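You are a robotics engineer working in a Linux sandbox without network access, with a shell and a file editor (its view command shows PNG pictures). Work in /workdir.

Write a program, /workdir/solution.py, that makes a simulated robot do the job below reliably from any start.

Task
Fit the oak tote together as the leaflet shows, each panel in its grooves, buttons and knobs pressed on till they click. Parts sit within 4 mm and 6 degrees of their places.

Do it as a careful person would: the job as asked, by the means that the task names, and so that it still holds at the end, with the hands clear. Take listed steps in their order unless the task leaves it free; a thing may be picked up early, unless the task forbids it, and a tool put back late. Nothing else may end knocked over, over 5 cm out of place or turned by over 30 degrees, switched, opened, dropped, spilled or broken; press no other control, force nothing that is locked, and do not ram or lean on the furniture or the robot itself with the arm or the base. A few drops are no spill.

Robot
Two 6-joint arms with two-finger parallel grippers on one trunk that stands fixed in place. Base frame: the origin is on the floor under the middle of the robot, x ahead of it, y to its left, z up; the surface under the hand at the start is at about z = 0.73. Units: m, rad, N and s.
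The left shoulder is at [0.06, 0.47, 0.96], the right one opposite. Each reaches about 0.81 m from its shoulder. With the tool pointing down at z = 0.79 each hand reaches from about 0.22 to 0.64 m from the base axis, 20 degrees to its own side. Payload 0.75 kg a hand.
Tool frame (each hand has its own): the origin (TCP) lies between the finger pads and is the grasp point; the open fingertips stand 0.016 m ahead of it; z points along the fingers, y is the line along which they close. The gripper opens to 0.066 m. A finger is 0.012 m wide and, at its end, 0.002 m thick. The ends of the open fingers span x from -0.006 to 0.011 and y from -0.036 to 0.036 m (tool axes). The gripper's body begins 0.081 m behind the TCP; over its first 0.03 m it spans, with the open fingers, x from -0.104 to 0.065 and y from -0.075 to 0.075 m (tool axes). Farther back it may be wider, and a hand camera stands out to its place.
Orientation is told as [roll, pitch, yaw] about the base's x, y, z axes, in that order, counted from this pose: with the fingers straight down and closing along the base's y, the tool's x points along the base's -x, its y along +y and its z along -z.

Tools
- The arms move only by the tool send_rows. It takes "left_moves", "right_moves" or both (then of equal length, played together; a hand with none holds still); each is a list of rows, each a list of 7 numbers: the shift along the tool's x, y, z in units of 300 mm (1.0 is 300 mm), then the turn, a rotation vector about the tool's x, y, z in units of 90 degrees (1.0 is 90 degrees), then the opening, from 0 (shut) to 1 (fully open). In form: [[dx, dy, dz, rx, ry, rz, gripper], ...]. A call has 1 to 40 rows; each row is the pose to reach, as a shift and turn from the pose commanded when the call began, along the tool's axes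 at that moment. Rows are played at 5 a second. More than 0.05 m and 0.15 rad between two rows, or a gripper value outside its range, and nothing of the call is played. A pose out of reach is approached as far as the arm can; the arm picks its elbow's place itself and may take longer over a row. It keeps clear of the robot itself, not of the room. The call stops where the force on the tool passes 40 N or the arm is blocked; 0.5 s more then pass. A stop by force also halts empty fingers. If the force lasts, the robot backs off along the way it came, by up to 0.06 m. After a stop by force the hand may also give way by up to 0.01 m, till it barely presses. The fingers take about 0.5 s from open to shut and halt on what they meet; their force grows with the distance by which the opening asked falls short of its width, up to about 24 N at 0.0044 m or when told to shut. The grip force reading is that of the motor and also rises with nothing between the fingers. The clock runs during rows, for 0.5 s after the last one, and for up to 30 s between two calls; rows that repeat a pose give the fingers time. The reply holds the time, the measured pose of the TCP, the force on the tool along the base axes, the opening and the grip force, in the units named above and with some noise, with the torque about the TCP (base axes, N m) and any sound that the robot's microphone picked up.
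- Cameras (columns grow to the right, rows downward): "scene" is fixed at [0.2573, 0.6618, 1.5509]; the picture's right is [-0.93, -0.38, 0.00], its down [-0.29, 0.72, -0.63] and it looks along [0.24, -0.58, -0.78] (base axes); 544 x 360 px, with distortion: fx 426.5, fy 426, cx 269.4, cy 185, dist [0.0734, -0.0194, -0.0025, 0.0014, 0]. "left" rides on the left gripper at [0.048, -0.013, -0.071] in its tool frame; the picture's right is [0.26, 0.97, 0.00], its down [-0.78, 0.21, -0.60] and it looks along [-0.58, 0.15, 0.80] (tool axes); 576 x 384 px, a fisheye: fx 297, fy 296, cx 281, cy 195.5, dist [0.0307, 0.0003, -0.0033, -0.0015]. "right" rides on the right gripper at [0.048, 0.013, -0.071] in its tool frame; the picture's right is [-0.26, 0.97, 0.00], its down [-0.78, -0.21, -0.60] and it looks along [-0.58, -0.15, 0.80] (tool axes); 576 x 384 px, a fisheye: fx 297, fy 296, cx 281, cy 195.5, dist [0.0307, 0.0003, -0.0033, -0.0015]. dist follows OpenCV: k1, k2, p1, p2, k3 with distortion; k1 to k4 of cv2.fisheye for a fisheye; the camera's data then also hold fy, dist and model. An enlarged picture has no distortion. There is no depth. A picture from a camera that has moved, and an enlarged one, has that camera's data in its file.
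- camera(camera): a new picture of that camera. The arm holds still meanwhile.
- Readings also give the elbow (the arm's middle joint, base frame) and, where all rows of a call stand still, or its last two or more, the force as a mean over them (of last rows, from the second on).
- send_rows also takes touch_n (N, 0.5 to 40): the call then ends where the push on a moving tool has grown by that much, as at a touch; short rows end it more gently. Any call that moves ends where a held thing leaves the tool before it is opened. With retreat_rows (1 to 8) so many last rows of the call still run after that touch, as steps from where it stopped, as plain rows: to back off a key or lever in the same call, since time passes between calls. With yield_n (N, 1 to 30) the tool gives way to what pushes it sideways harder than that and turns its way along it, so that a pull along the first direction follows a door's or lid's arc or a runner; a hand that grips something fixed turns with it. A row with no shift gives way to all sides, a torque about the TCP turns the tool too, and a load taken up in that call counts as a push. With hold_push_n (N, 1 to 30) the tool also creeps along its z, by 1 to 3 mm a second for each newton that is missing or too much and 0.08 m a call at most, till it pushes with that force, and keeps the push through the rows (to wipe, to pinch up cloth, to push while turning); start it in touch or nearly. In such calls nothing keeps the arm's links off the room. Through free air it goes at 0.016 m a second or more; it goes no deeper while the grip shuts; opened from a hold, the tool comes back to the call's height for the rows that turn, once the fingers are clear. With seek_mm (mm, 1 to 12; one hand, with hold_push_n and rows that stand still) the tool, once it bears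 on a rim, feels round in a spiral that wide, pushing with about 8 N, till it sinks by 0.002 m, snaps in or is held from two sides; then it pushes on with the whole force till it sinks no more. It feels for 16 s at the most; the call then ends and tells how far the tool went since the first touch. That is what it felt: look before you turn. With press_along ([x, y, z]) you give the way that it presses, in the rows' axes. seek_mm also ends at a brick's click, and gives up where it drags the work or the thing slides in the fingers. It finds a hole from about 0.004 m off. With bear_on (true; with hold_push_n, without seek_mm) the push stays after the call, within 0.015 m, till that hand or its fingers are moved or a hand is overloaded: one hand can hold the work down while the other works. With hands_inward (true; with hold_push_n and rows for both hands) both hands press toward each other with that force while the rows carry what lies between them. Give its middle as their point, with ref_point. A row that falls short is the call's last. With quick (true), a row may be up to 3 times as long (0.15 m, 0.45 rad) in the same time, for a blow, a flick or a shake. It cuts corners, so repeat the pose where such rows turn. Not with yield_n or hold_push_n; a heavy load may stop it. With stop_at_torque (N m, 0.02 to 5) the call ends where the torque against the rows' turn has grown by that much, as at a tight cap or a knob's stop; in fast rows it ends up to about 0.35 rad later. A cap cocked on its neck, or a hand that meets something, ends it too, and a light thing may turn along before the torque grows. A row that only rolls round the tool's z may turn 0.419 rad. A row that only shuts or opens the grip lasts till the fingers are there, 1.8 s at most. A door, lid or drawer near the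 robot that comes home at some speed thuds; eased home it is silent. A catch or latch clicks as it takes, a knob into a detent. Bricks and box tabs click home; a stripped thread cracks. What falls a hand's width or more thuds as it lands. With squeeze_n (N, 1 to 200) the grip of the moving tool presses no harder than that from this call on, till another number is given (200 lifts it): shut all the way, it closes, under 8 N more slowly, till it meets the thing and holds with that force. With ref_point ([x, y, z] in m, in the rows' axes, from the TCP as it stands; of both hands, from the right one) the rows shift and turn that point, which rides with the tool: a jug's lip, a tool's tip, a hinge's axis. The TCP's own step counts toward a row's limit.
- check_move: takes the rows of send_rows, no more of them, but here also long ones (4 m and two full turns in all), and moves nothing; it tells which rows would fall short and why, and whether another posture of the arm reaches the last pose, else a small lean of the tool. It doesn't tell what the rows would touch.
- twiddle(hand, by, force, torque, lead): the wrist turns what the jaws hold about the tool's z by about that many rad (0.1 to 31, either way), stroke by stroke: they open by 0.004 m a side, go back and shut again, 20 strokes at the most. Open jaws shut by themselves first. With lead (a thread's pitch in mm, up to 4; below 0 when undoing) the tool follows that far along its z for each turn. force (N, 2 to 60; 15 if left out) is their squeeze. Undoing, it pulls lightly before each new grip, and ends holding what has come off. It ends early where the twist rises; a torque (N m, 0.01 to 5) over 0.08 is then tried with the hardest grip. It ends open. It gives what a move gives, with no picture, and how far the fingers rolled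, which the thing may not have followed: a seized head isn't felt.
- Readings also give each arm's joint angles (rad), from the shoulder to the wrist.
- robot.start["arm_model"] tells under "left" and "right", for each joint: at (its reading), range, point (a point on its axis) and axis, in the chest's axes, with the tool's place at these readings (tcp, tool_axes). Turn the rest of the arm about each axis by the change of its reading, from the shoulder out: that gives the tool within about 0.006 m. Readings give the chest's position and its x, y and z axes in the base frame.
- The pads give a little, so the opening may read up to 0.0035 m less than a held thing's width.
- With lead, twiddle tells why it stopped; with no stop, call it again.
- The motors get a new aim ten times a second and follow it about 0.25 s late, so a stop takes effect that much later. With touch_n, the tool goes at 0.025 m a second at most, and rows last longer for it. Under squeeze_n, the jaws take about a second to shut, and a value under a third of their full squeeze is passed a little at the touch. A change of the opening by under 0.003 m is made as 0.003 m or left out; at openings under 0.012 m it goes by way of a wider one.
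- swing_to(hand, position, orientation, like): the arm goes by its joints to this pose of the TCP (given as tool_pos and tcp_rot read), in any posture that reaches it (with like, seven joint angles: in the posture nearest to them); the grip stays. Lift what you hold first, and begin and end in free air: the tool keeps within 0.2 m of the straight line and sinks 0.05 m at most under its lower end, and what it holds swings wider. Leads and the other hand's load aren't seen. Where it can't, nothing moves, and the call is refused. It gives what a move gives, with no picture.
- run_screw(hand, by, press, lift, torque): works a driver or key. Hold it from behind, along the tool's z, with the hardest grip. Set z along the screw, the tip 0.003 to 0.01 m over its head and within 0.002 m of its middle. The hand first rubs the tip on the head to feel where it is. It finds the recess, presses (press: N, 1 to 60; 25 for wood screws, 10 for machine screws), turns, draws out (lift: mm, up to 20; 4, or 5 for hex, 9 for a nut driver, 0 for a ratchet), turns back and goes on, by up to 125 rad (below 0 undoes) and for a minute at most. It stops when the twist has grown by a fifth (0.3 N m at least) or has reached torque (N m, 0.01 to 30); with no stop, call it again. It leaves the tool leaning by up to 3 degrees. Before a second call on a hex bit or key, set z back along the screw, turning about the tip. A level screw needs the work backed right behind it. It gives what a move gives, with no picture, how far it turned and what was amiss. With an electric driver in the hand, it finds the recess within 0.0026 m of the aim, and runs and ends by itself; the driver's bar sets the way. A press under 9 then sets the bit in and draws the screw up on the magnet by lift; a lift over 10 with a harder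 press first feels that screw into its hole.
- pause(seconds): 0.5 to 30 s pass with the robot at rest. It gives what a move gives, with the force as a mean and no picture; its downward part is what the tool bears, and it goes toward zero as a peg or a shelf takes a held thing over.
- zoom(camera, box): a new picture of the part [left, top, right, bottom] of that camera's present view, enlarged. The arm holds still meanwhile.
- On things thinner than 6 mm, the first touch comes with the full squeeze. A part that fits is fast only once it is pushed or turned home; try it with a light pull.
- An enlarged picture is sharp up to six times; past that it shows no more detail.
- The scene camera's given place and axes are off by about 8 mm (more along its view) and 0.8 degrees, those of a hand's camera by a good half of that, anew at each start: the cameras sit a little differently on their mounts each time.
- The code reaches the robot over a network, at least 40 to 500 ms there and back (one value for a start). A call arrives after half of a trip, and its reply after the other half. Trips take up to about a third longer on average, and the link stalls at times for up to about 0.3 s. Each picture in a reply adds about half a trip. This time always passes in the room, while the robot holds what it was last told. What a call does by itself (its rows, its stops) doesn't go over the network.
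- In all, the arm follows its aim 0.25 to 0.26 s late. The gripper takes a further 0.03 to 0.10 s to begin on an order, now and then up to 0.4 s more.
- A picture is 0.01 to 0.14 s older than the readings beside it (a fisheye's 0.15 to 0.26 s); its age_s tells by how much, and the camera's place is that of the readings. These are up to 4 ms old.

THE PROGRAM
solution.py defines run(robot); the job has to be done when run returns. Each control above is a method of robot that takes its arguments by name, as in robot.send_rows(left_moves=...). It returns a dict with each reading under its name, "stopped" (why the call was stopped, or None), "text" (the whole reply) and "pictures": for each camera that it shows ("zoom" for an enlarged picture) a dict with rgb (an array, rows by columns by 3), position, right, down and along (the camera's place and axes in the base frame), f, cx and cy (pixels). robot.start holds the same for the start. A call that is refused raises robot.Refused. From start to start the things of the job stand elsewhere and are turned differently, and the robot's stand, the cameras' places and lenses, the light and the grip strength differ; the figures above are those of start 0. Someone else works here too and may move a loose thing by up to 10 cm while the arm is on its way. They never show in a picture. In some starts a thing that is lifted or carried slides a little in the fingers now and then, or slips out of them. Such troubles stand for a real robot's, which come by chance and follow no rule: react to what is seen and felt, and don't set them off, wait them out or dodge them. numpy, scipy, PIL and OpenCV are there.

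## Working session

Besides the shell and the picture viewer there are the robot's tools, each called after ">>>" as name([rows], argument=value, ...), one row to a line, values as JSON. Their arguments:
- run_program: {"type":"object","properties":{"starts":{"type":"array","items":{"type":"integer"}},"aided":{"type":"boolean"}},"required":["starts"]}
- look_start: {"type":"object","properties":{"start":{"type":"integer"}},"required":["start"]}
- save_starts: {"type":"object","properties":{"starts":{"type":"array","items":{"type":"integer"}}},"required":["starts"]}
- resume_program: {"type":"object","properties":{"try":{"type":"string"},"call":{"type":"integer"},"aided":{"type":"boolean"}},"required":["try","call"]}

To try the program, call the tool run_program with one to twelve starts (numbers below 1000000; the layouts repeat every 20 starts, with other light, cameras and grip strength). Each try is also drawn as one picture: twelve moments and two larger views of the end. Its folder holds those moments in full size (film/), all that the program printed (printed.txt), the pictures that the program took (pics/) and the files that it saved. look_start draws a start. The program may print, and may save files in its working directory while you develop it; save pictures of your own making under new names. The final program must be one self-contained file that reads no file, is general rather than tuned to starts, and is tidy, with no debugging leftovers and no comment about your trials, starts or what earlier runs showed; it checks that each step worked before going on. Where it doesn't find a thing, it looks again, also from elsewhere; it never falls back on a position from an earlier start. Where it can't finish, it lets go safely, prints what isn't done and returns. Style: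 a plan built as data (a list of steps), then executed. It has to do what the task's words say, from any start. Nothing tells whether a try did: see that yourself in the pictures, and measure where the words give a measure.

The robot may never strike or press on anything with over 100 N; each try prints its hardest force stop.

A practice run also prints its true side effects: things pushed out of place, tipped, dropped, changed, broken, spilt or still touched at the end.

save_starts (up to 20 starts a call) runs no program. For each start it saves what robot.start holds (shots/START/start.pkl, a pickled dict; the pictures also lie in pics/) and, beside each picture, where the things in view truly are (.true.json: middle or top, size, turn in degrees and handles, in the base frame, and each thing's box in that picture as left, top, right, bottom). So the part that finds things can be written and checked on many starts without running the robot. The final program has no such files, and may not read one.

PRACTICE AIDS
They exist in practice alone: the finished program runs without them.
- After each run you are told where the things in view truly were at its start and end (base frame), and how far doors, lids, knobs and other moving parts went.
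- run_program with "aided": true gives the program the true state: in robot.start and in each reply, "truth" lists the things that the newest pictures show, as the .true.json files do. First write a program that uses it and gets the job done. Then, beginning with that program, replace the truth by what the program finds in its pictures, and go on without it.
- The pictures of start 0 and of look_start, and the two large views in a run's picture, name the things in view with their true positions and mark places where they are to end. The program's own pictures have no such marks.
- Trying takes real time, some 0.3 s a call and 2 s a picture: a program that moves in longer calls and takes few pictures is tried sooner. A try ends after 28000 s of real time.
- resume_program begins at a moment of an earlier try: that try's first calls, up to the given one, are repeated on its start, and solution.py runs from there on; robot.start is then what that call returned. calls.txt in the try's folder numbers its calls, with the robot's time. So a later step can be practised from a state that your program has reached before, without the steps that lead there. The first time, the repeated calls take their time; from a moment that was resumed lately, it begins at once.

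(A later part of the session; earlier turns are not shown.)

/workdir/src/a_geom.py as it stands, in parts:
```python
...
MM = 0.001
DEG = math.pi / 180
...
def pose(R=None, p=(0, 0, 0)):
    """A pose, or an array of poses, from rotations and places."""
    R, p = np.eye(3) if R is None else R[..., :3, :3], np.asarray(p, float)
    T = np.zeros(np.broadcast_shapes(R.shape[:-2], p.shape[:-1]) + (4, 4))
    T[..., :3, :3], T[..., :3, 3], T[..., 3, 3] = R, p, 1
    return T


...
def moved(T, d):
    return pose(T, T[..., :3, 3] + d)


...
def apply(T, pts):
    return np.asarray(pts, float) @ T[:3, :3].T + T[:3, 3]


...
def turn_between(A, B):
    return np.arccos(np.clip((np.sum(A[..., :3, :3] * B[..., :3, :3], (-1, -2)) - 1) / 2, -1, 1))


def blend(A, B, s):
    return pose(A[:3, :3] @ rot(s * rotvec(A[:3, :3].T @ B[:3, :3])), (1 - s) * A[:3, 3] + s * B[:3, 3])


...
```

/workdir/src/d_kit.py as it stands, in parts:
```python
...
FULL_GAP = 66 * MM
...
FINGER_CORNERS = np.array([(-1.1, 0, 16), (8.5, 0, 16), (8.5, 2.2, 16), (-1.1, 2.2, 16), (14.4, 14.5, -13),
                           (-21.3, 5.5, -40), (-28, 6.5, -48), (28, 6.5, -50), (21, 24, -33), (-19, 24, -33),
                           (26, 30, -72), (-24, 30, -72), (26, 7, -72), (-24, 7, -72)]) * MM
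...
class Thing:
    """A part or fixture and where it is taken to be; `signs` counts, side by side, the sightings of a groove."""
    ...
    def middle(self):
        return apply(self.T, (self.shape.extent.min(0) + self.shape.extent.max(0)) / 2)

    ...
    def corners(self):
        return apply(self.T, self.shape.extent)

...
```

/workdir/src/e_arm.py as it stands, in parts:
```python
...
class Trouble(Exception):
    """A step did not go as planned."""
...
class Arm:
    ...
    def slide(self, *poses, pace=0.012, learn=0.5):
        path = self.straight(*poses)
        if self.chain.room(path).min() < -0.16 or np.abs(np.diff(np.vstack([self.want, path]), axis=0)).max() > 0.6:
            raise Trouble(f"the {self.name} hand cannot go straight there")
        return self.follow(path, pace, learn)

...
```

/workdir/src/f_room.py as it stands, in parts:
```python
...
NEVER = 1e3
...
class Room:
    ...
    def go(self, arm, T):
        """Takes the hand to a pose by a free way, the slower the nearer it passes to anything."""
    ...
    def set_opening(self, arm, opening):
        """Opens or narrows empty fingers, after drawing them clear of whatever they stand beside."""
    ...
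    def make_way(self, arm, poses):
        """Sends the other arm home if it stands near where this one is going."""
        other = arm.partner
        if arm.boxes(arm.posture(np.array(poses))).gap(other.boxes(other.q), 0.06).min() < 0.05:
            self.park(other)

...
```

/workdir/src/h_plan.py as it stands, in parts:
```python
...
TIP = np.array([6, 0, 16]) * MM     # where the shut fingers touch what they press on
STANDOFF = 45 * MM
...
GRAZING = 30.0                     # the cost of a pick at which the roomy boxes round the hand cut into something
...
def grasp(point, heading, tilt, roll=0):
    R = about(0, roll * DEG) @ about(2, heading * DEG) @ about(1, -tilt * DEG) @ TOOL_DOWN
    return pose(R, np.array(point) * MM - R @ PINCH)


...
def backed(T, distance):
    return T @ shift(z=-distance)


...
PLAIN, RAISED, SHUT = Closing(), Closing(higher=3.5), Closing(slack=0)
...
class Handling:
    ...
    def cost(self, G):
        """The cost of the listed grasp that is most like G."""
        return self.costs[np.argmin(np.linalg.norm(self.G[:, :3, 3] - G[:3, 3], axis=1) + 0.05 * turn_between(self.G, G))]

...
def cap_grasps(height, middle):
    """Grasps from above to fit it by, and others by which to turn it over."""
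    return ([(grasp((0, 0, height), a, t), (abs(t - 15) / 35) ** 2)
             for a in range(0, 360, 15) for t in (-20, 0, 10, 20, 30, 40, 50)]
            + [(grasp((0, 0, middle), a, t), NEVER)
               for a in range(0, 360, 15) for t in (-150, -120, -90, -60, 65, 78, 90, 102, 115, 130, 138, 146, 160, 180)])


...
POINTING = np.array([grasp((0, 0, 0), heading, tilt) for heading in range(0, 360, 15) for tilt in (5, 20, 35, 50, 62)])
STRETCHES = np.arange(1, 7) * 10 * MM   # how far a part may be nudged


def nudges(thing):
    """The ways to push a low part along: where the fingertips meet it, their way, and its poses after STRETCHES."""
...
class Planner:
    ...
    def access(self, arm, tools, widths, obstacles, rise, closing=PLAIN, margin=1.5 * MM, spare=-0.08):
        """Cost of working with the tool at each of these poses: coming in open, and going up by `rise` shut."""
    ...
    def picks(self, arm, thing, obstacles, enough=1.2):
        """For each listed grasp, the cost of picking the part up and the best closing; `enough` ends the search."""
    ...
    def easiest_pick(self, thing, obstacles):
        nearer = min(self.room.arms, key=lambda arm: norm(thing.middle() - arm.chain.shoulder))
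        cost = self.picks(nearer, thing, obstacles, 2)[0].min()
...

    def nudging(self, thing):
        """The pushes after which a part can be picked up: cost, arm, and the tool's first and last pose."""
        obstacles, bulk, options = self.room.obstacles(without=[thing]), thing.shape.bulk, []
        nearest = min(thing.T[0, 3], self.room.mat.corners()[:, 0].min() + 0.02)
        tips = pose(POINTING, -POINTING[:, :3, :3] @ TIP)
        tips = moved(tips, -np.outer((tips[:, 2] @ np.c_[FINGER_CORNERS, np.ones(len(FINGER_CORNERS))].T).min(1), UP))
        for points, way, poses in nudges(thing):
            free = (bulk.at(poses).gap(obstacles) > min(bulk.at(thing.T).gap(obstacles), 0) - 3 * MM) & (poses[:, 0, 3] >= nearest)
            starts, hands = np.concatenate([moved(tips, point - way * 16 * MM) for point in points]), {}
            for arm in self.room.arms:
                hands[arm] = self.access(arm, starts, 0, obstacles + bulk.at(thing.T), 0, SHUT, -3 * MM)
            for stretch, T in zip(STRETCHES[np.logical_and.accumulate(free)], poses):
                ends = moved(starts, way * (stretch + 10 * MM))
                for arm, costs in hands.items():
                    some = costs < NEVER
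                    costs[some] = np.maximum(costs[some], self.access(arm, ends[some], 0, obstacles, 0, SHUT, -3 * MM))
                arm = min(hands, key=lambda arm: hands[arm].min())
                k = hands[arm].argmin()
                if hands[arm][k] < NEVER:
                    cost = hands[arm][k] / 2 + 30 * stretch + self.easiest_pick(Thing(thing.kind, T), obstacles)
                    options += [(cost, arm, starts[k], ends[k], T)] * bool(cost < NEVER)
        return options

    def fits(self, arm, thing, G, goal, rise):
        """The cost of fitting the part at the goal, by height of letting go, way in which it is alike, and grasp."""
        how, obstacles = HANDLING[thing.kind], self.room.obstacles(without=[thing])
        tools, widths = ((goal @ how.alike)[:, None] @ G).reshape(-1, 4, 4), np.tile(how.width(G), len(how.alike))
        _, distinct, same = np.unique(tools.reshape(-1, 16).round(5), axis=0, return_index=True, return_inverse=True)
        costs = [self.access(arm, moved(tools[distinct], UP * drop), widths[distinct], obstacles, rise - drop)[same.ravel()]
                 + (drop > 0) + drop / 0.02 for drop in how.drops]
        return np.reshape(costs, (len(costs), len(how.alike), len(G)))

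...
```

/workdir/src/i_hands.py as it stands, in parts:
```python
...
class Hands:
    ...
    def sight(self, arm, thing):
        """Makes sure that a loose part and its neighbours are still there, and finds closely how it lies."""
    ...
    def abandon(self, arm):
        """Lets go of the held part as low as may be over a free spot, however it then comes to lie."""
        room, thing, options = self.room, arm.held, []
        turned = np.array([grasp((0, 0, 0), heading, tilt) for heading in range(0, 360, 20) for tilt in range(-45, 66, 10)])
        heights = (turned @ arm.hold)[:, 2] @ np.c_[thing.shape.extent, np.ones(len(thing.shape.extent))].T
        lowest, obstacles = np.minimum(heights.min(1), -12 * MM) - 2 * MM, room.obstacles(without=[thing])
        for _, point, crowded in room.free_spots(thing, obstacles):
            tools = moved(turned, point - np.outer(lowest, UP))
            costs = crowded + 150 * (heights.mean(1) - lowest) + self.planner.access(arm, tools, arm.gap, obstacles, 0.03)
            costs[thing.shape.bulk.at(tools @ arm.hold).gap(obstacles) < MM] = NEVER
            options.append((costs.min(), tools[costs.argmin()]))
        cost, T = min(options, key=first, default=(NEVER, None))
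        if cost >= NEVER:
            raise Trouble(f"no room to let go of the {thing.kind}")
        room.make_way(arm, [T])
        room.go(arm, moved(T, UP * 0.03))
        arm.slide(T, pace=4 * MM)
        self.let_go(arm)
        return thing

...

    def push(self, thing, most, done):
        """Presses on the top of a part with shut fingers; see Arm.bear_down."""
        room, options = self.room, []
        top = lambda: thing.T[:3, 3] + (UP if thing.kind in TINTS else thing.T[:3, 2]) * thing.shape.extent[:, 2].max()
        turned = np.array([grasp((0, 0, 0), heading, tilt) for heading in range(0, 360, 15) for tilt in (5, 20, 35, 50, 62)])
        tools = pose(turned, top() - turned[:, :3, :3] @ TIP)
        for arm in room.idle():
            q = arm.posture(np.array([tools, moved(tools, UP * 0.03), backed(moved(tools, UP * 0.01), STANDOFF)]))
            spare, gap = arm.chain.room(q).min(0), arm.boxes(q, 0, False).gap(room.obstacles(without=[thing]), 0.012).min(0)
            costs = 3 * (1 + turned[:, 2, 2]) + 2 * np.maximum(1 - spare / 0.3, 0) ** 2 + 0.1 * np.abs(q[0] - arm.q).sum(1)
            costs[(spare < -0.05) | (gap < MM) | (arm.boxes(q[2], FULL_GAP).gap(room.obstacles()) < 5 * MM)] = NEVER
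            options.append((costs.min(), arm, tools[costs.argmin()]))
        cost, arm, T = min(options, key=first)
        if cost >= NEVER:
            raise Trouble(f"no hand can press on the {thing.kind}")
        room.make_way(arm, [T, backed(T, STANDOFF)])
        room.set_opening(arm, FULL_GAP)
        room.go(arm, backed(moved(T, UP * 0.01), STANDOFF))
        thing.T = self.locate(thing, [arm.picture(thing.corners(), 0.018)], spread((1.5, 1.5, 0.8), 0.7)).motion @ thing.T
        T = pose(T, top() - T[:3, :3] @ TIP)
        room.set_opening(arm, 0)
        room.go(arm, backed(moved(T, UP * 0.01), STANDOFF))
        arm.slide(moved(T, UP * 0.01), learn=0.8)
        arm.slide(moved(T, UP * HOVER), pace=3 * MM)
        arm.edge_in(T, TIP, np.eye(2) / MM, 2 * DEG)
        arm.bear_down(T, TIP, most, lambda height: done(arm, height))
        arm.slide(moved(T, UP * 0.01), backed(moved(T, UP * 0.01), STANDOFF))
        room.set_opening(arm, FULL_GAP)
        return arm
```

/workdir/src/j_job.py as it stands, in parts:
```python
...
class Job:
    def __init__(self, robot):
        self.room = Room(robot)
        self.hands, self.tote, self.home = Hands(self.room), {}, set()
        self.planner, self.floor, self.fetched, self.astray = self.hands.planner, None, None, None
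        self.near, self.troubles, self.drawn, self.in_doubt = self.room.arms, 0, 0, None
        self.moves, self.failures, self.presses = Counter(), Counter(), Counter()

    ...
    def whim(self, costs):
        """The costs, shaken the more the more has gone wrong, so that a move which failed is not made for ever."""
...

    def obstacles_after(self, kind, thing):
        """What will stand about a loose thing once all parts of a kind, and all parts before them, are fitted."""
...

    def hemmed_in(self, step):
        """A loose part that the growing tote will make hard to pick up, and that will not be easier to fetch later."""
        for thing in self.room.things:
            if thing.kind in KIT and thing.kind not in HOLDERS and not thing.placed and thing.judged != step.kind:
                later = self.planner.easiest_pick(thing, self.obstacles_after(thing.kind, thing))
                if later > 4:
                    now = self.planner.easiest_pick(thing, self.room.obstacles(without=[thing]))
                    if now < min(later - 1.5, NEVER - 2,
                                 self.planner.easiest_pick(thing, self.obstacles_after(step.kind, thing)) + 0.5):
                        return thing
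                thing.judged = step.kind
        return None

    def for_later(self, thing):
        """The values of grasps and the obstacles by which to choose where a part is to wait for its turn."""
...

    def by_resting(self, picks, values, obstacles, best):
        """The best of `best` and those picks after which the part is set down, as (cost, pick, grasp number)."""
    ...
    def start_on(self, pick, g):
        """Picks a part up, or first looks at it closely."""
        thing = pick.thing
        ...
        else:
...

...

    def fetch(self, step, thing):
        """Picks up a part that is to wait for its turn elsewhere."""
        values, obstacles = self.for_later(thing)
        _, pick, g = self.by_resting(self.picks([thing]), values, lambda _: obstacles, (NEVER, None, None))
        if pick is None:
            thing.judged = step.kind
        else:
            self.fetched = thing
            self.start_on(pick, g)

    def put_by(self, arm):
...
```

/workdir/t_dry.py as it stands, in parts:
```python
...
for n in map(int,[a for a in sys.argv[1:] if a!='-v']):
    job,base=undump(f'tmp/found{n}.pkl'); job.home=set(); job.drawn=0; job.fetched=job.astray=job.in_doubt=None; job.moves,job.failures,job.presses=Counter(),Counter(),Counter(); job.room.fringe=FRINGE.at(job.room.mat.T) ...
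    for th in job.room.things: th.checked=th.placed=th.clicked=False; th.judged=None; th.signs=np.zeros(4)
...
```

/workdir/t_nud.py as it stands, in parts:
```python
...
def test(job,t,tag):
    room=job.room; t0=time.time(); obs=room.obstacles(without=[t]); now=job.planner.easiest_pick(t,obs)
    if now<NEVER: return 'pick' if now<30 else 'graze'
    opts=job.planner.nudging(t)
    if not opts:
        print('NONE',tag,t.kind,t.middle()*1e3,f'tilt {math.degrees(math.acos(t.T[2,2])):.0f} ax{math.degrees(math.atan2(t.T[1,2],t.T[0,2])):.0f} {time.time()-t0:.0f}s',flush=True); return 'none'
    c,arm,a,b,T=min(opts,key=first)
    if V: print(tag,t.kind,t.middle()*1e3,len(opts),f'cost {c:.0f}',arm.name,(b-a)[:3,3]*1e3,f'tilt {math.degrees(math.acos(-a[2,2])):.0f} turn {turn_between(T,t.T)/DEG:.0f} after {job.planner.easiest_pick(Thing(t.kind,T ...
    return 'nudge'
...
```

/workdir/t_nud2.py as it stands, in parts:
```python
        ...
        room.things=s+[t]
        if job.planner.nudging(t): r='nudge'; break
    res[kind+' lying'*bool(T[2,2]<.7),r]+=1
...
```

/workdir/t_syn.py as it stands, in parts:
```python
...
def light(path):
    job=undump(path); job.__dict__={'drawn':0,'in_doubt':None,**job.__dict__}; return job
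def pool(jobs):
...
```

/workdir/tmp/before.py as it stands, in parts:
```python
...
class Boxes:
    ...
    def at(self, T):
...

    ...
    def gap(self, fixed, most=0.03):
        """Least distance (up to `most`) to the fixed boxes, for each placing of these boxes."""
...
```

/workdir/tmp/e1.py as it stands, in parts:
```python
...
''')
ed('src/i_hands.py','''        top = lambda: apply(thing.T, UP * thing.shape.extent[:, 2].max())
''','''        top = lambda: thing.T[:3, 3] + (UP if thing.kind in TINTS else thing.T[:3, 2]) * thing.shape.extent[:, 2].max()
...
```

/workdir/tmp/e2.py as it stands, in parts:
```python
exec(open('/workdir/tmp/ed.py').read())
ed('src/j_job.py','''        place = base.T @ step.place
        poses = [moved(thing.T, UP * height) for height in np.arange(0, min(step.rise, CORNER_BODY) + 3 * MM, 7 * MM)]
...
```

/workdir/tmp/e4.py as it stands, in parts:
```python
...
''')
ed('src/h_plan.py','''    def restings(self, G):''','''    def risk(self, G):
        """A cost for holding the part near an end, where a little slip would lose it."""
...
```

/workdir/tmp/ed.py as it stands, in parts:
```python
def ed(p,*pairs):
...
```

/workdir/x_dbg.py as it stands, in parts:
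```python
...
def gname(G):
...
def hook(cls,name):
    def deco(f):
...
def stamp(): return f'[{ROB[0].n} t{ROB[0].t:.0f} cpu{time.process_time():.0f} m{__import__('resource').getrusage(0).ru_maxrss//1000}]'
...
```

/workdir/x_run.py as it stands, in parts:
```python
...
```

View /workdir/tmp/nud.png

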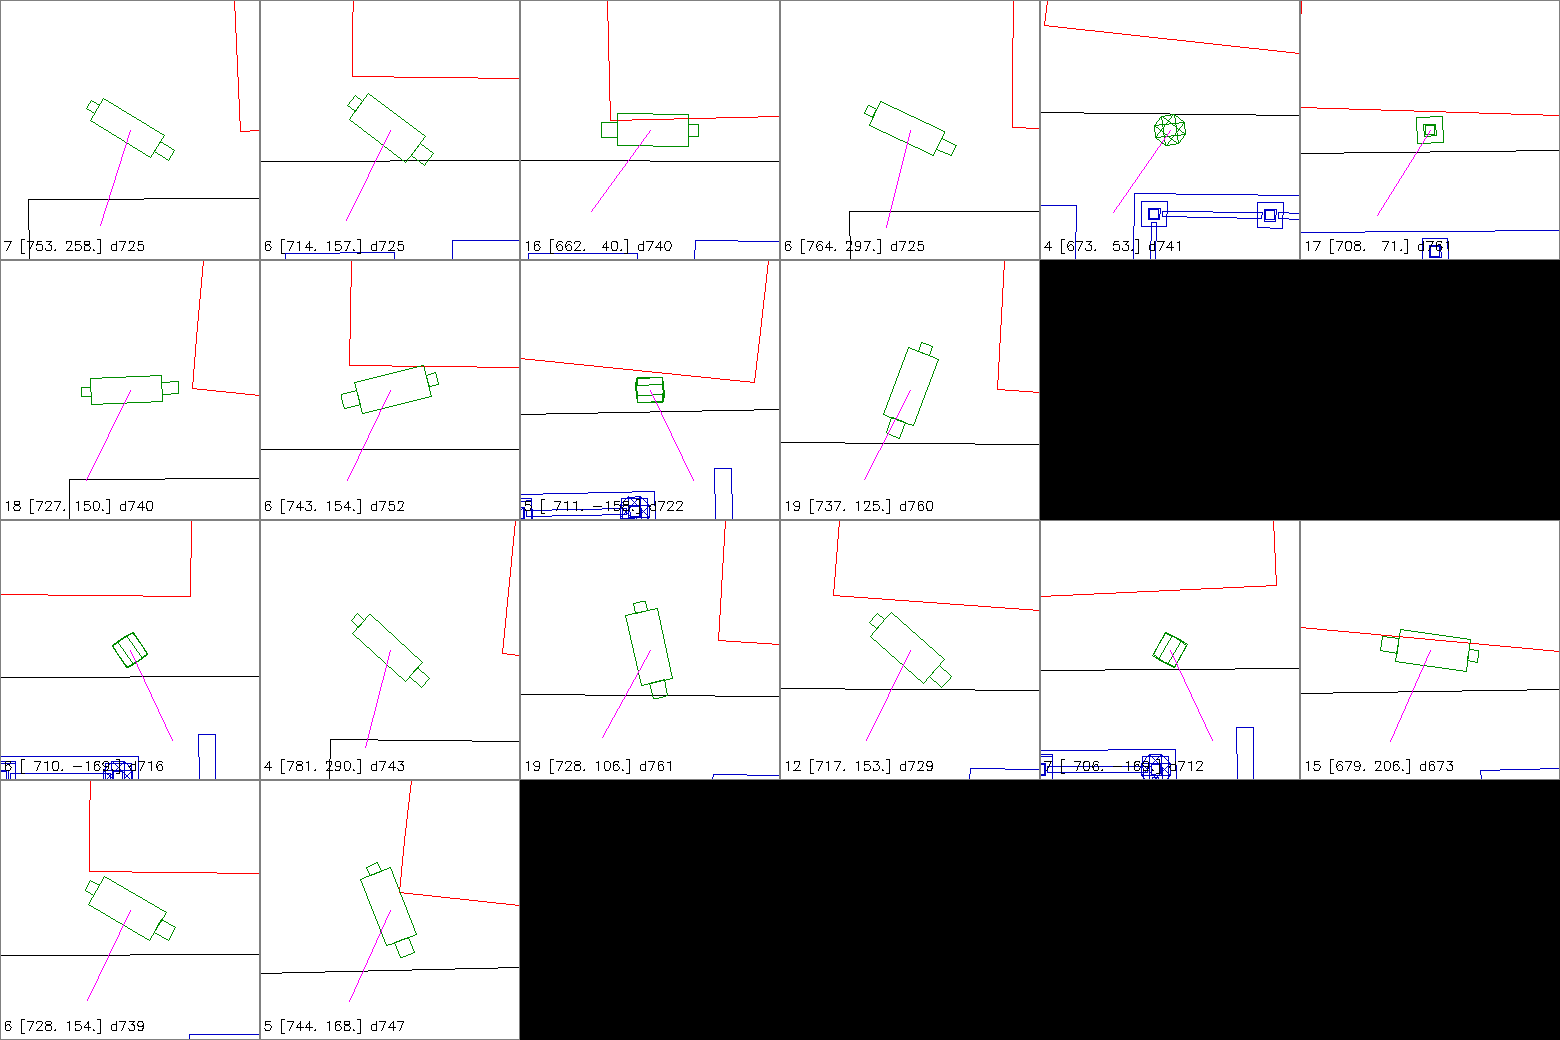

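```bash
cd /workdir; python - <<'E'
exec(open('/workdir/tmp/ed.py').read())
s=open('src/h_plan.py').read()
a=s.index('    def nudging(self, thing):'); b=s.index('    def fits(self, arm, thing, G, goal, rise):')
s=s[:a]+'''    def pushes(self, thing, obstacles):
        """The nudges that a hand can give a part: the cost, the part as it then lies, the arm and the tool's way."""
        bulk, nearest = thing.shape.bulk, min(thing.T[0, 3], self.room.mat.corners()[:, 0].min() + 0.02)
        lowest = (POINTING[:, 2, :3] @ FINGER_CORNERS.T).min(1)
        tips = pose(POINTING, np.c_[-POINTING[:, :2, :3] @ TIP, -lowest])
        for points, way, poses in nudges(thing):
            free = bulk.at(poses).gap(obstacles) > min(bulk.at(thing.T).gap(obstacles), 0) - 3 * MM
            starts = np.concatenate([moved(tips, point - way * RUN_UP) for point in points])
            hands = {arm: self.access(arm, starts, 0, obstacles + bulk.at(thing.T), 0, SHUT, -3 * MM)
                     for arm in self.room.arms}
            for stretch, T in zip(STRETCHES[np.logical_and.accumulate(free & (poses[:, 0, 3] >= nearest))], poses):
                ends = moved(starts, way * (RUN_UP + stretch - 6 * MM))
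                for arm, costs in hands.items():
                    some = costs < NEVER
                    costs[some] = np.maximum(costs[some], self.access(arm, ends[some], 0, obstacles, 0, SHUT, -3 * MM))
                arm = min(hands, key=lambda arm: hands[arm].min())
                k = hands[arm].argmin()
                if hands[arm][k] < NEVER:
                    yield hands[arm][k] / 2 + 30 * stretch, Thing(thing.kind, T), arm, (starts[k], ends[k])

    def freeing(self, thing, obstacles, times=2):
        """The nudges after which a part can be picked up, at once or else after so many of them, with the whole cost."""
        pushes = list(self.pushes(thing, obstacles))
        rest = [self.easiest_pick(after, obstacles) for _, after, *_ in pushes]
        if times > 1 and min(rest, default=0) >= NEVER:
            pushes = pushes[::-1 - len(pushes) // 8]
            rest = [min(map(first, self.freeing(after, obstacles, times - 1)), default=NEVER) for _, after, *_ in pushes]
        return [(cost + more, *push) for (cost, *push), more in zip(pushes, rest) if more < NEVER]

'''+s[b:]
open('src/h_plan.py','w').write(s)
ed('src/h_plan.py',
'STRETCHES = np.arange(1, 7) * 10 * MM   # how far a part may be nudged\n',
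'STRETCHES, RUN_UP = np.arange(1, 7) * 10 * MM, 16 * MM   # how far a part may be nudged, and from how far off\n',
'''    """Grasps from above to fit it by, and others by which to turn it over."""''','''    """Grasps from above to fit it by, and others, end to end too, by which to turn it over."""''',
'''130, 138, 146, 160, 180)])''','''130, 138, 146, 160, 180)]
            + [(grasp((0, 0, middle), a, t, 90), NEVER) for a in (0, 180) for t in range(0, 360, 15)])''')
ed('src/i_hands.py',
'''        turned = np.array([grasp((0, 0, 0), heading, tilt) for heading in range(0, 360, 15) for tilt in (5, 20, 35, 50, 62)])
        tools = pose(turned, top() - turned[:, :3, :3] @ TIP)
''','''        tools = pose(POINTING, top() - POINTING[:, :3, :3] @ TIP)
''','costs = 3 * (1 + turned[:, 2, 2])','costs = 3 * (1 + tools[:, 2, 2])',
'''    def push(self, thing, most, done):''','''    def nudge(self, arm, thing, after, start, end):
        """Pushes a part along with shut fingertips, from one pose of the tool to another."""
        room, clear = self.room, backed(blend(end, start, 0.1), STANDOFF)
        room.make_way(arm, [start, end, backed(start, STANDOFF), clear])
        room.set_opening(arm, 0)
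        room.go(arm, backed(start, STANDOFF))
        if not (arm.slide(backed(start, 0.012), learn=0.7) or arm.slide(start, learn=0.7)):
            arm.slide(end, pace=3 * MM, learn=0)
        thing.T = after.T
        arm.slide(backed(clear, -STANDOFF), clear)
        room.set_opening(arm, FULL_GAP)

    def push(self, thing, most, done):''')
ed('src/j_job.py',
'''        """A loose part that the growing tote will make hard to pick up, and that will not be easier to fetch later."""''',
'''        """A loose part that will be hard to pick up in its turn, and that will not be easier to fetch later."""''',
'''                    if now < min(later - 1.5, NEVER - 2,
                                 self.planner.easiest_pick(thing, self.obstacles_after(step.kind, thing)) + 0.5):
                        return thing
''','''                    soon = self.planner.easiest_pick(thing, self.obstacles_after(step.kind, thing))
                    if now < min(later - 1.5, NEVER - 2, soon + 0.5) or min(now, soon, later) >= NEVER:
                        return thing
''',
'''    def fetch(self, step, thing):
        """Picks up a part that is to wait for its turn elsewhere."""
        values, obstacles = self.for_later(thing)
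        _, pick, g = self.by_resting(self.picks([thing]), values, lambda _: obstacles, (NEVER, None, None))
        if pick is None:
            thing.judged = step.kind
        else:
            self.fetched = thing
            self.start_on(pick, g)
''','''    def loosen(self, picks):
        """Nudges a part that is too hard to pick up, or first looks at it closely; tells whether there is a way to."""
        things = [thing for thing in self.room.things if self.nudged < 10 and
                  min((pick.costs.min() for pick in picks if pick.thing is thing), default=0) > GRAZING]
        options = [(thing, *push) for thing in things
                   for push in self.planner.freeing(thing, self.room.obstacles(without=[thing]))]
        if not options:
            return False
        thing, _, after, arm, way = options[np.argmin(self.whim([cost for _, cost, *_ in options]))]
        if thing.checked:
            self.nudged, self.astray = self.nudged + 1, thing
            self.hands.nudge(arm, thing, after, *way)
        else:
            self.hands.sight(arm, thing)
        return True

    def fetch(self, step, thing):
        """Picks up a part that is to wait for its turn elsewhere."""
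        picks, (values, obstacles) = self.picks([thing]), self.for_later(thing)
        _, pick, g = self.by_resting(picks, values, lambda _: obstacles, (NEVER, None, None))
        if pick is not None:
            self.fetched = thing
            self.start_on(pick, g)
        elif not self.loosen(picks):
            thing.judged = step.kind
''',
'''        if cost >= NEVER:
            raise Trouble(f"no grasp brings a {step.kind} to its place")
        self.start_on(pick, g)
''','''        if (cost >= NEVER or cost > GRAZING and self.troubles > 2) and self.loosen(picks):
            return
        if cost >= NEVER:
            raise Trouble(f"no grasp brings a {step.kind} to its place")
        self.start_on(pick, g)
''',
'self.near, self.troubles, self.drawn, self.in_doubt = self.room.arms, 0, 0, None','self.near, self.troubles, self.drawn, self.nudged, self.in_doubt = self.room.arms, 0, 0, 0, None')
E
sed -i "s/job.__dict__={'drawn':0,/job.__dict__={'drawn':0,'nudged':0,/" x_run.py t_syn.py; sed -i 's/job.drawn=0;/job.drawn=job.nudged=0;/' t_dry.py
cat >> x_hooks.py <<'E'
@hook(Hands,'nudge')
def _(old,s,arm,t,after,a,b):
    say(stamp(),'NUDGE',arm.name,t.kind,np.round(t.middle()*1e3),'from',np.round(apply(a,TIP)*1e3),'by',np.round((b-a)[:3,3]*1e3),gname(a),'expect',np.round(after.middle()*1e3),f'turn {turn_between(t.T,after.T)/DEG:.0f}'); old(s,arm,t,after,a,b)
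E
sed -i 's/if job.planner.nudging(t):/if job.planner.freeing(t,room.obstacles(without=[t])):/' t_nud2.py
sed -i 's/opts=job.planner.nudging(t)/opts=job.planner.freeing(t,obs)/; s/c,arm,a,b,T=min(opts,key=first)/c,aft,arm,(a,b)=min(opts,key=first); T=aft.T/' t_nud.py
export OMP_NUM_THREADS=1 OPENBLAS_NUM_THREADS=1; time (python t_nud2.py a syn1 & python t_nud2.py b syn2; wait)
```

```text
[(('button', 'graze'), 1), (('button', 'none'), 1), (('corner post', 'none'), 1), (('corner post', 'pick'), 3), (('corner post lying', 'none'), 6), (('corner post lying', 'nudge'), 7), (('corner post lying', 'pick'), 6), (('knob', 'pick'), 1), (('knob lying', 'none'), 1), (('knob lying', 'pick'), 8)]
[(('corner post', 'pick'), 4), (('corner post lying', 'none'), 6), (('corner post lying', 'nudge'), 10), (('corner post lying', 'pick'), 6), (('knob lying', 'graze'), 4), (('knob lying', 'none'), 2), (('knob lying', 'nudge'), 1), (('knob lying', 'pick'), 6)]
real	2m10.813s
user	3m38.345s
sys	0m3.082s
```

```bash
cd /workdir; ls; ls src bak; cmp solution.py bak/solution_plain_046.py && echo same; wc -l solution.py src/*.py; cat mk.sh rs.sh
```

```text
__pycache__
ba.py
bak
cfg.json
dev.py
e1.py
lg.sh
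load.py
mk.sh
o.sh
off.py
old
pics
rs.sh
runs
shots
solution.py
src
start0
t_1.py
t_b1.py
t_b2.py
t_bore.py
t_cal.py
t_cal2.py
t_cal3.py
t_cal4.py
t_cand.py
t_crop.py
t_d1.py
t_d2.py
t_d3.py
t_d4.py
t_dist.py
t_dry.py
t_en.py
t_est.py
t_est2.py
t_f.py
t_fall.py
t_feas.py
t_g.py
t_gr.py
t_h.py
t_hold.py
t_hs.py
t_k1.py
t_k2.py
t_k3.py
t_kn.py
t_l.py
t_map.py
t_nud.py
t_nud2.py
t_p1.py
t_q.py
t_q2.py
t_q3.py
t_s.py
t_sc.py
t_sc2.py
t_sc3.py
t_sc4.py
t_syn.py
t_v.py
t_v2.py
t_why.py
tmp
vs.py
vs2.py
x_cal.py
x_com.py
x_dbg.py
x_e1.py
x_e2.py
x_e3.py
x_e4.py
x_hooks.py
x_run.py
x_truth.py
bak:
solution_plain_034.py
solution_plain_041.py
solution_plain_046.py
src_c10a
src_c11a
src_c12a
src_c12b
src_c13a
src_c5
src_c6a
src_c7a
src_c8a
src_c9a

src:
a_geom.py
b_kin.py
c_fit.py
d_kit.py
e_arm.py
f_room.py
g_find.py
g_plan_view.py
g_search.py
h_plan.py
i_hands.py
j_job.py
same
  2722 solution.py
   211 src/a_geom.py
   115 src/b_kin.py
   295 src/c_fit.py
   166 src/d_kit.py
   266 src/e_arm.py
   227 src/f_room.py
    97 src/g_find.py
   105 src/g_plan_view.py
   212 src/g_search.py
   311 src/h_plan.py
   269 src/i_hands.py
   525 src/j_job.py
  5521 total
#!/bin/bash
cd /workdir; cat src/*.py "$@" > solution.py; python -m py_compile solution.py; date +%T
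#!/bin/bash
# rs.sh RUNPREFIX CALL STEPS [EXECFILE]: build a dev solution that resumes there (RUNPREFIX - = fresh); STEPS = python expr e.g. "range(6)" or "[7,9]"
cd /workdir
python - "$@" <<'P'
import sys,json,glob,os
a=sys.argv[1:]; c={'steps':list(eval(a[2]))}
if a[0]!='-':
    c['resume']=sorted(glob.glob(f'/workdir/runs/{a[0]}*'))[0]+f'/ck/{a[1]}.pkl'; assert os.path.exists(c['resume'])
if len(a)>3: c['exec']=a[3]
json.dump(c,open('cfg.json','w'))
P
./mk.sh x_dbg.py x_truth.py x_com.py x_hooks.py x_run.py
```

```bash
cd /workdir; diff -r bak/src_c13a src | head -500
```

```text
diff -r bak/src_c13a/h_plan.py src/h_plan.py
45c45
< PLAIN, RAISED = Closing(), Closing(higher=3.5)
---
> PLAIN, RAISED, SHUT = Closing(), Closing(higher=3.5), Closing(slack=0)
134c134
<     """Grasps from above to fit it by, and others by which to turn it over."""
---
>     """Grasps from above to fit it by, and others, end to end too, by which to turn it over."""
138c138,139
<                for a in range(0, 360, 15) for t in (-150, -120, -90, -60, 65, 78, 90, 102, 115, 130, 138, 146, 160, 180)])
---
>                for a in range(0, 360, 15) for t in (-150, -120, -90, -60, 65, 78, 90, 102, 115, 130, 138, 146, 160, 180)]
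>             + [(grasp((0, 0, middle), a, t, 90), NEVER) for a in (0, 180) for t in range(0, 360, 15)])
154a156,173
> POINTING = np.array([grasp((0, 0, 0), heading, tilt) for heading in range(0, 360, 15) for tilt in (5, 20, 35, 50, 62)])
> STRETCHES, RUN_UP = np.arange(1, 7) * 10 * MM, 16 * MM   # how far a part may be nudged, and from how far off
> 
> 
> def nudges(thing):
>     """The ways to push a low part along: where the fingertips meet it, their way, and its poses after STRETCHES."""
>     middle, corners, sizes = thing.middle(), thing.corners(), np.ptp(thing.shape.extent, axis=0)
>     lengthwise, inertia = thing.T[:3, sizes.argmax()], np.mean(np.sum((corners - middle)[:, :2] ** 2, 1))
>     sides = upright(middle, math.atan2(lengthwise[1], lengthwise[0])) @ turns(12 if thing.kind in TINTS else 4)
>     for side in sides if np.ptp(corners[:, 2]) < 0.045 else ():
>         depth, width, _ = -apply(inv(side), corners).min(0)
>         for aside in (-0.6, 0, 0.6) if width > 0.03 else (0,):
>             point, way, motions = apply(side, (-depth, aside * width, 0)), side[:3, 0], [np.eye(4)]
>             for done in STRETCHES - STRETCHES[0]:
>                 lever = (point + way * done - apply(motions[-1], middle)) * (1, 1, 0)
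>                 turn = np.cross(lever, way) / (inertia + lever @ lever)
>                 motions.append(twist(np.r_[way, turn] * STRETCHES[0], point + way * done) @ motions[-1])
>             yield point + np.outer((-0.2, 0.31), UP) * sizes.min(), way, np.array(motions[1:]) @ thing.T
194a214,242
> 
>     def pushes(self, thing, obstacles):
>         """The nudges that a hand can give a part: the cost, the part as it then lies, the arm and the tool's way."""
>         bulk, nearest = thing.shape.bulk, min(thing.T[0, 3], self.room.mat.corners()[:, 0].min() + 0.02)
>         lowest = (POINTING[:, 2, :3] @ FINGER_CORNERS.T).min(1)
>         tips = pose(POINTING, np.c_[-POINTING[:, :2, :3] @ TIP, -lowest])
>         for points, way, poses in nudges(thing):
>             free = bulk.at(poses).gap(obstacles) > min(bulk.at(thing.T).gap(obstacles), 0) - 3 * MM
>             starts = np.concatenate([moved(tips, point - way * RUN_UP) for point in points])
>             hands = {arm: self.access(arm, starts, 0, obstacles + bulk.at(thing.T), 0, SHUT, -3 * MM)
>                      for arm in self.room.arms}
>             for stretch, T in zip(STRETCHES[np.logical_and.accumulate(free & (poses[:, 0, 3] >= nearest))], poses):
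>                 ends = moved(starts, way * (RUN_UP + stretch - 6 * MM))
>                 for arm, costs in hands.items():
>                     some = costs < NEVER
>                     costs[some] = np.maximum(costs[some], self.access(arm, ends[some], 0, obstacles, 0, SHUT, -3 * MM))
>                 arm = min(hands, key=lambda arm: hands[arm].min())
>                 k = hands[arm].argmin()
>                 if hands[arm][k] < NEVER:
>                     yield hands[arm][k] / 2 + 30 * stretch, Thing(thing.kind, T), arm, (starts[k], ends[k])
> 
>     def freeing(self, thing, obstacles, times=2):
>         """The nudges after which a part can be picked up, at once or else after so many of them, with the whole cost."""
>         pushes = list(self.pushes(thing, obstacles))
>         rest = [self.easiest_pick(after, obstacles) for _, after, *_ in pushes]
>         if times > 1 and min(rest, default=0) >= NEVER:
>             pushes = pushes[::-1 - len(pushes) // 8]
>             rest = [min(map(first, self.freeing(after, obstacles, times - 1)), default=NEVER) for _, after, *_ in pushes]
>         return [(cost + more, *push) for (cost, *push), more in zip(pushes, rest) if more < NEVER]
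diff -r bak/src_c13a/i_hands.py src/i_hands.py
229a230,241
>     def nudge(self, arm, thing, after, start, end):
>         """Pushes a part along with shut fingertips, from one pose of the tool to another."""
>         room, clear = self.room, backed(blend(end, start, 0.1), STANDOFF)
>         room.make_way(arm, [start, end, backed(start, STANDOFF), clear])
>         room.set_opening(arm, 0)
>         room.go(arm, backed(start, STANDOFF))
>         if not (arm.slide(backed(start, 0.012), learn=0.7) or arm.slide(start, learn=0.7)):
>             arm.slide(end, pace=3 * MM, learn=0)
>         thing.T = after.T
>         arm.slide(backed(clear, -STANDOFF), clear)
>         room.set_opening(arm, FULL_GAP)
> 
234,235c246
<         turned = np.array([grasp((0, 0, 0), heading, tilt) for heading in range(0, 360, 15) for tilt in (5, 20, 35, 50, 62)])
<         tools = pose(turned, top() - turned[:, :3, :3] @ TIP)
---
>         tools = pose(POINTING, top() - POINTING[:, :3, :3] @ TIP)
239c250
<             costs = 3 * (1 + turned[:, 2, 2]) + 2 * np.maximum(1 - spare / 0.3, 0) ** 2 + 0.1 * np.abs(q[0] - arm.q).sum(1)
---
>             costs = 3 * (1 + tools[:, 2, 2]) + 2 * np.maximum(1 - spare / 0.3, 0) ** 2 + 0.1 * np.abs(q[0] - arm.q).sum(1)
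diff -r bak/src_c13a/j_job.py src/j_job.py
193c193
<         self.near, self.troubles, self.drawn, self.in_doubt = self.room.arms, 0, 0, None
---
>         self.near, self.troubles, self.drawn, self.nudged, self.in_doubt = self.room.arms, 0, 0, 0, None
242c242
<         """A loose part that the growing tote will make hard to pick up, and that will not be easier to fetch later."""
---
>         """A loose part that will be hard to pick up in its turn, and that will not be easier to fetch later."""
248,249c248,249
<                     if now < min(later - 1.5, NEVER - 2,
<                                  self.planner.easiest_pick(thing, self.obstacles_after(step.kind, thing)) + 0.5):
---
>                     soon = self.planner.easiest_pick(thing, self.obstacles_after(step.kind, thing))
>                     if now < min(later - 1.5, NEVER - 2, soon + 0.5) or min(now, soon, later) >= NEVER:
287a288,303
>     def loosen(self, picks):
>         """Nudges a part that is too hard to pick up, or first looks at it closely; tells whether there is a way to."""
>         things = [thing for thing in self.room.things if self.nudged < 10 and
>                   min((pick.costs.min() for pick in picks if pick.thing is thing), default=0) > GRAZING]
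>         options = [(thing, *push) for thing in things
>                    for push in self.planner.freeing(thing, self.room.obstacles(without=[thing]))]
>         if not options:
>             return False
>         thing, _, after, arm, way = options[np.argmin(self.whim([cost for _, cost, *_ in options]))]
>         if thing.checked:
>             self.nudged, self.astray = self.nudged + 1, thing
>             self.hands.nudge(arm, thing, after, *way)
>         else:
>             self.hands.sight(arm, thing)
>         return True
> 
290,294c306,308
<         values, obstacles = self.for_later(thing)
<         _, pick, g = self.by_resting(self.picks([thing]), values, lambda _: obstacles, (NEVER, None, None))
<         if pick is None:
<             thing.judged = step.kind
<         else:
---
>         picks, (values, obstacles) = self.picks([thing]), self.for_later(thing)
>         _, pick, g = self.by_resting(picks, values, lambda _: obstacles, (NEVER, None, None))
>         if pick is not None:
296a311,312
>         elif not self.loosen(picks):
>             thing.judged = step.kind
323a340,341
>         if (cost >= NEVER or cost > GRAZING and self.troubles > 2) and self.loosen(picks):
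>             return
```

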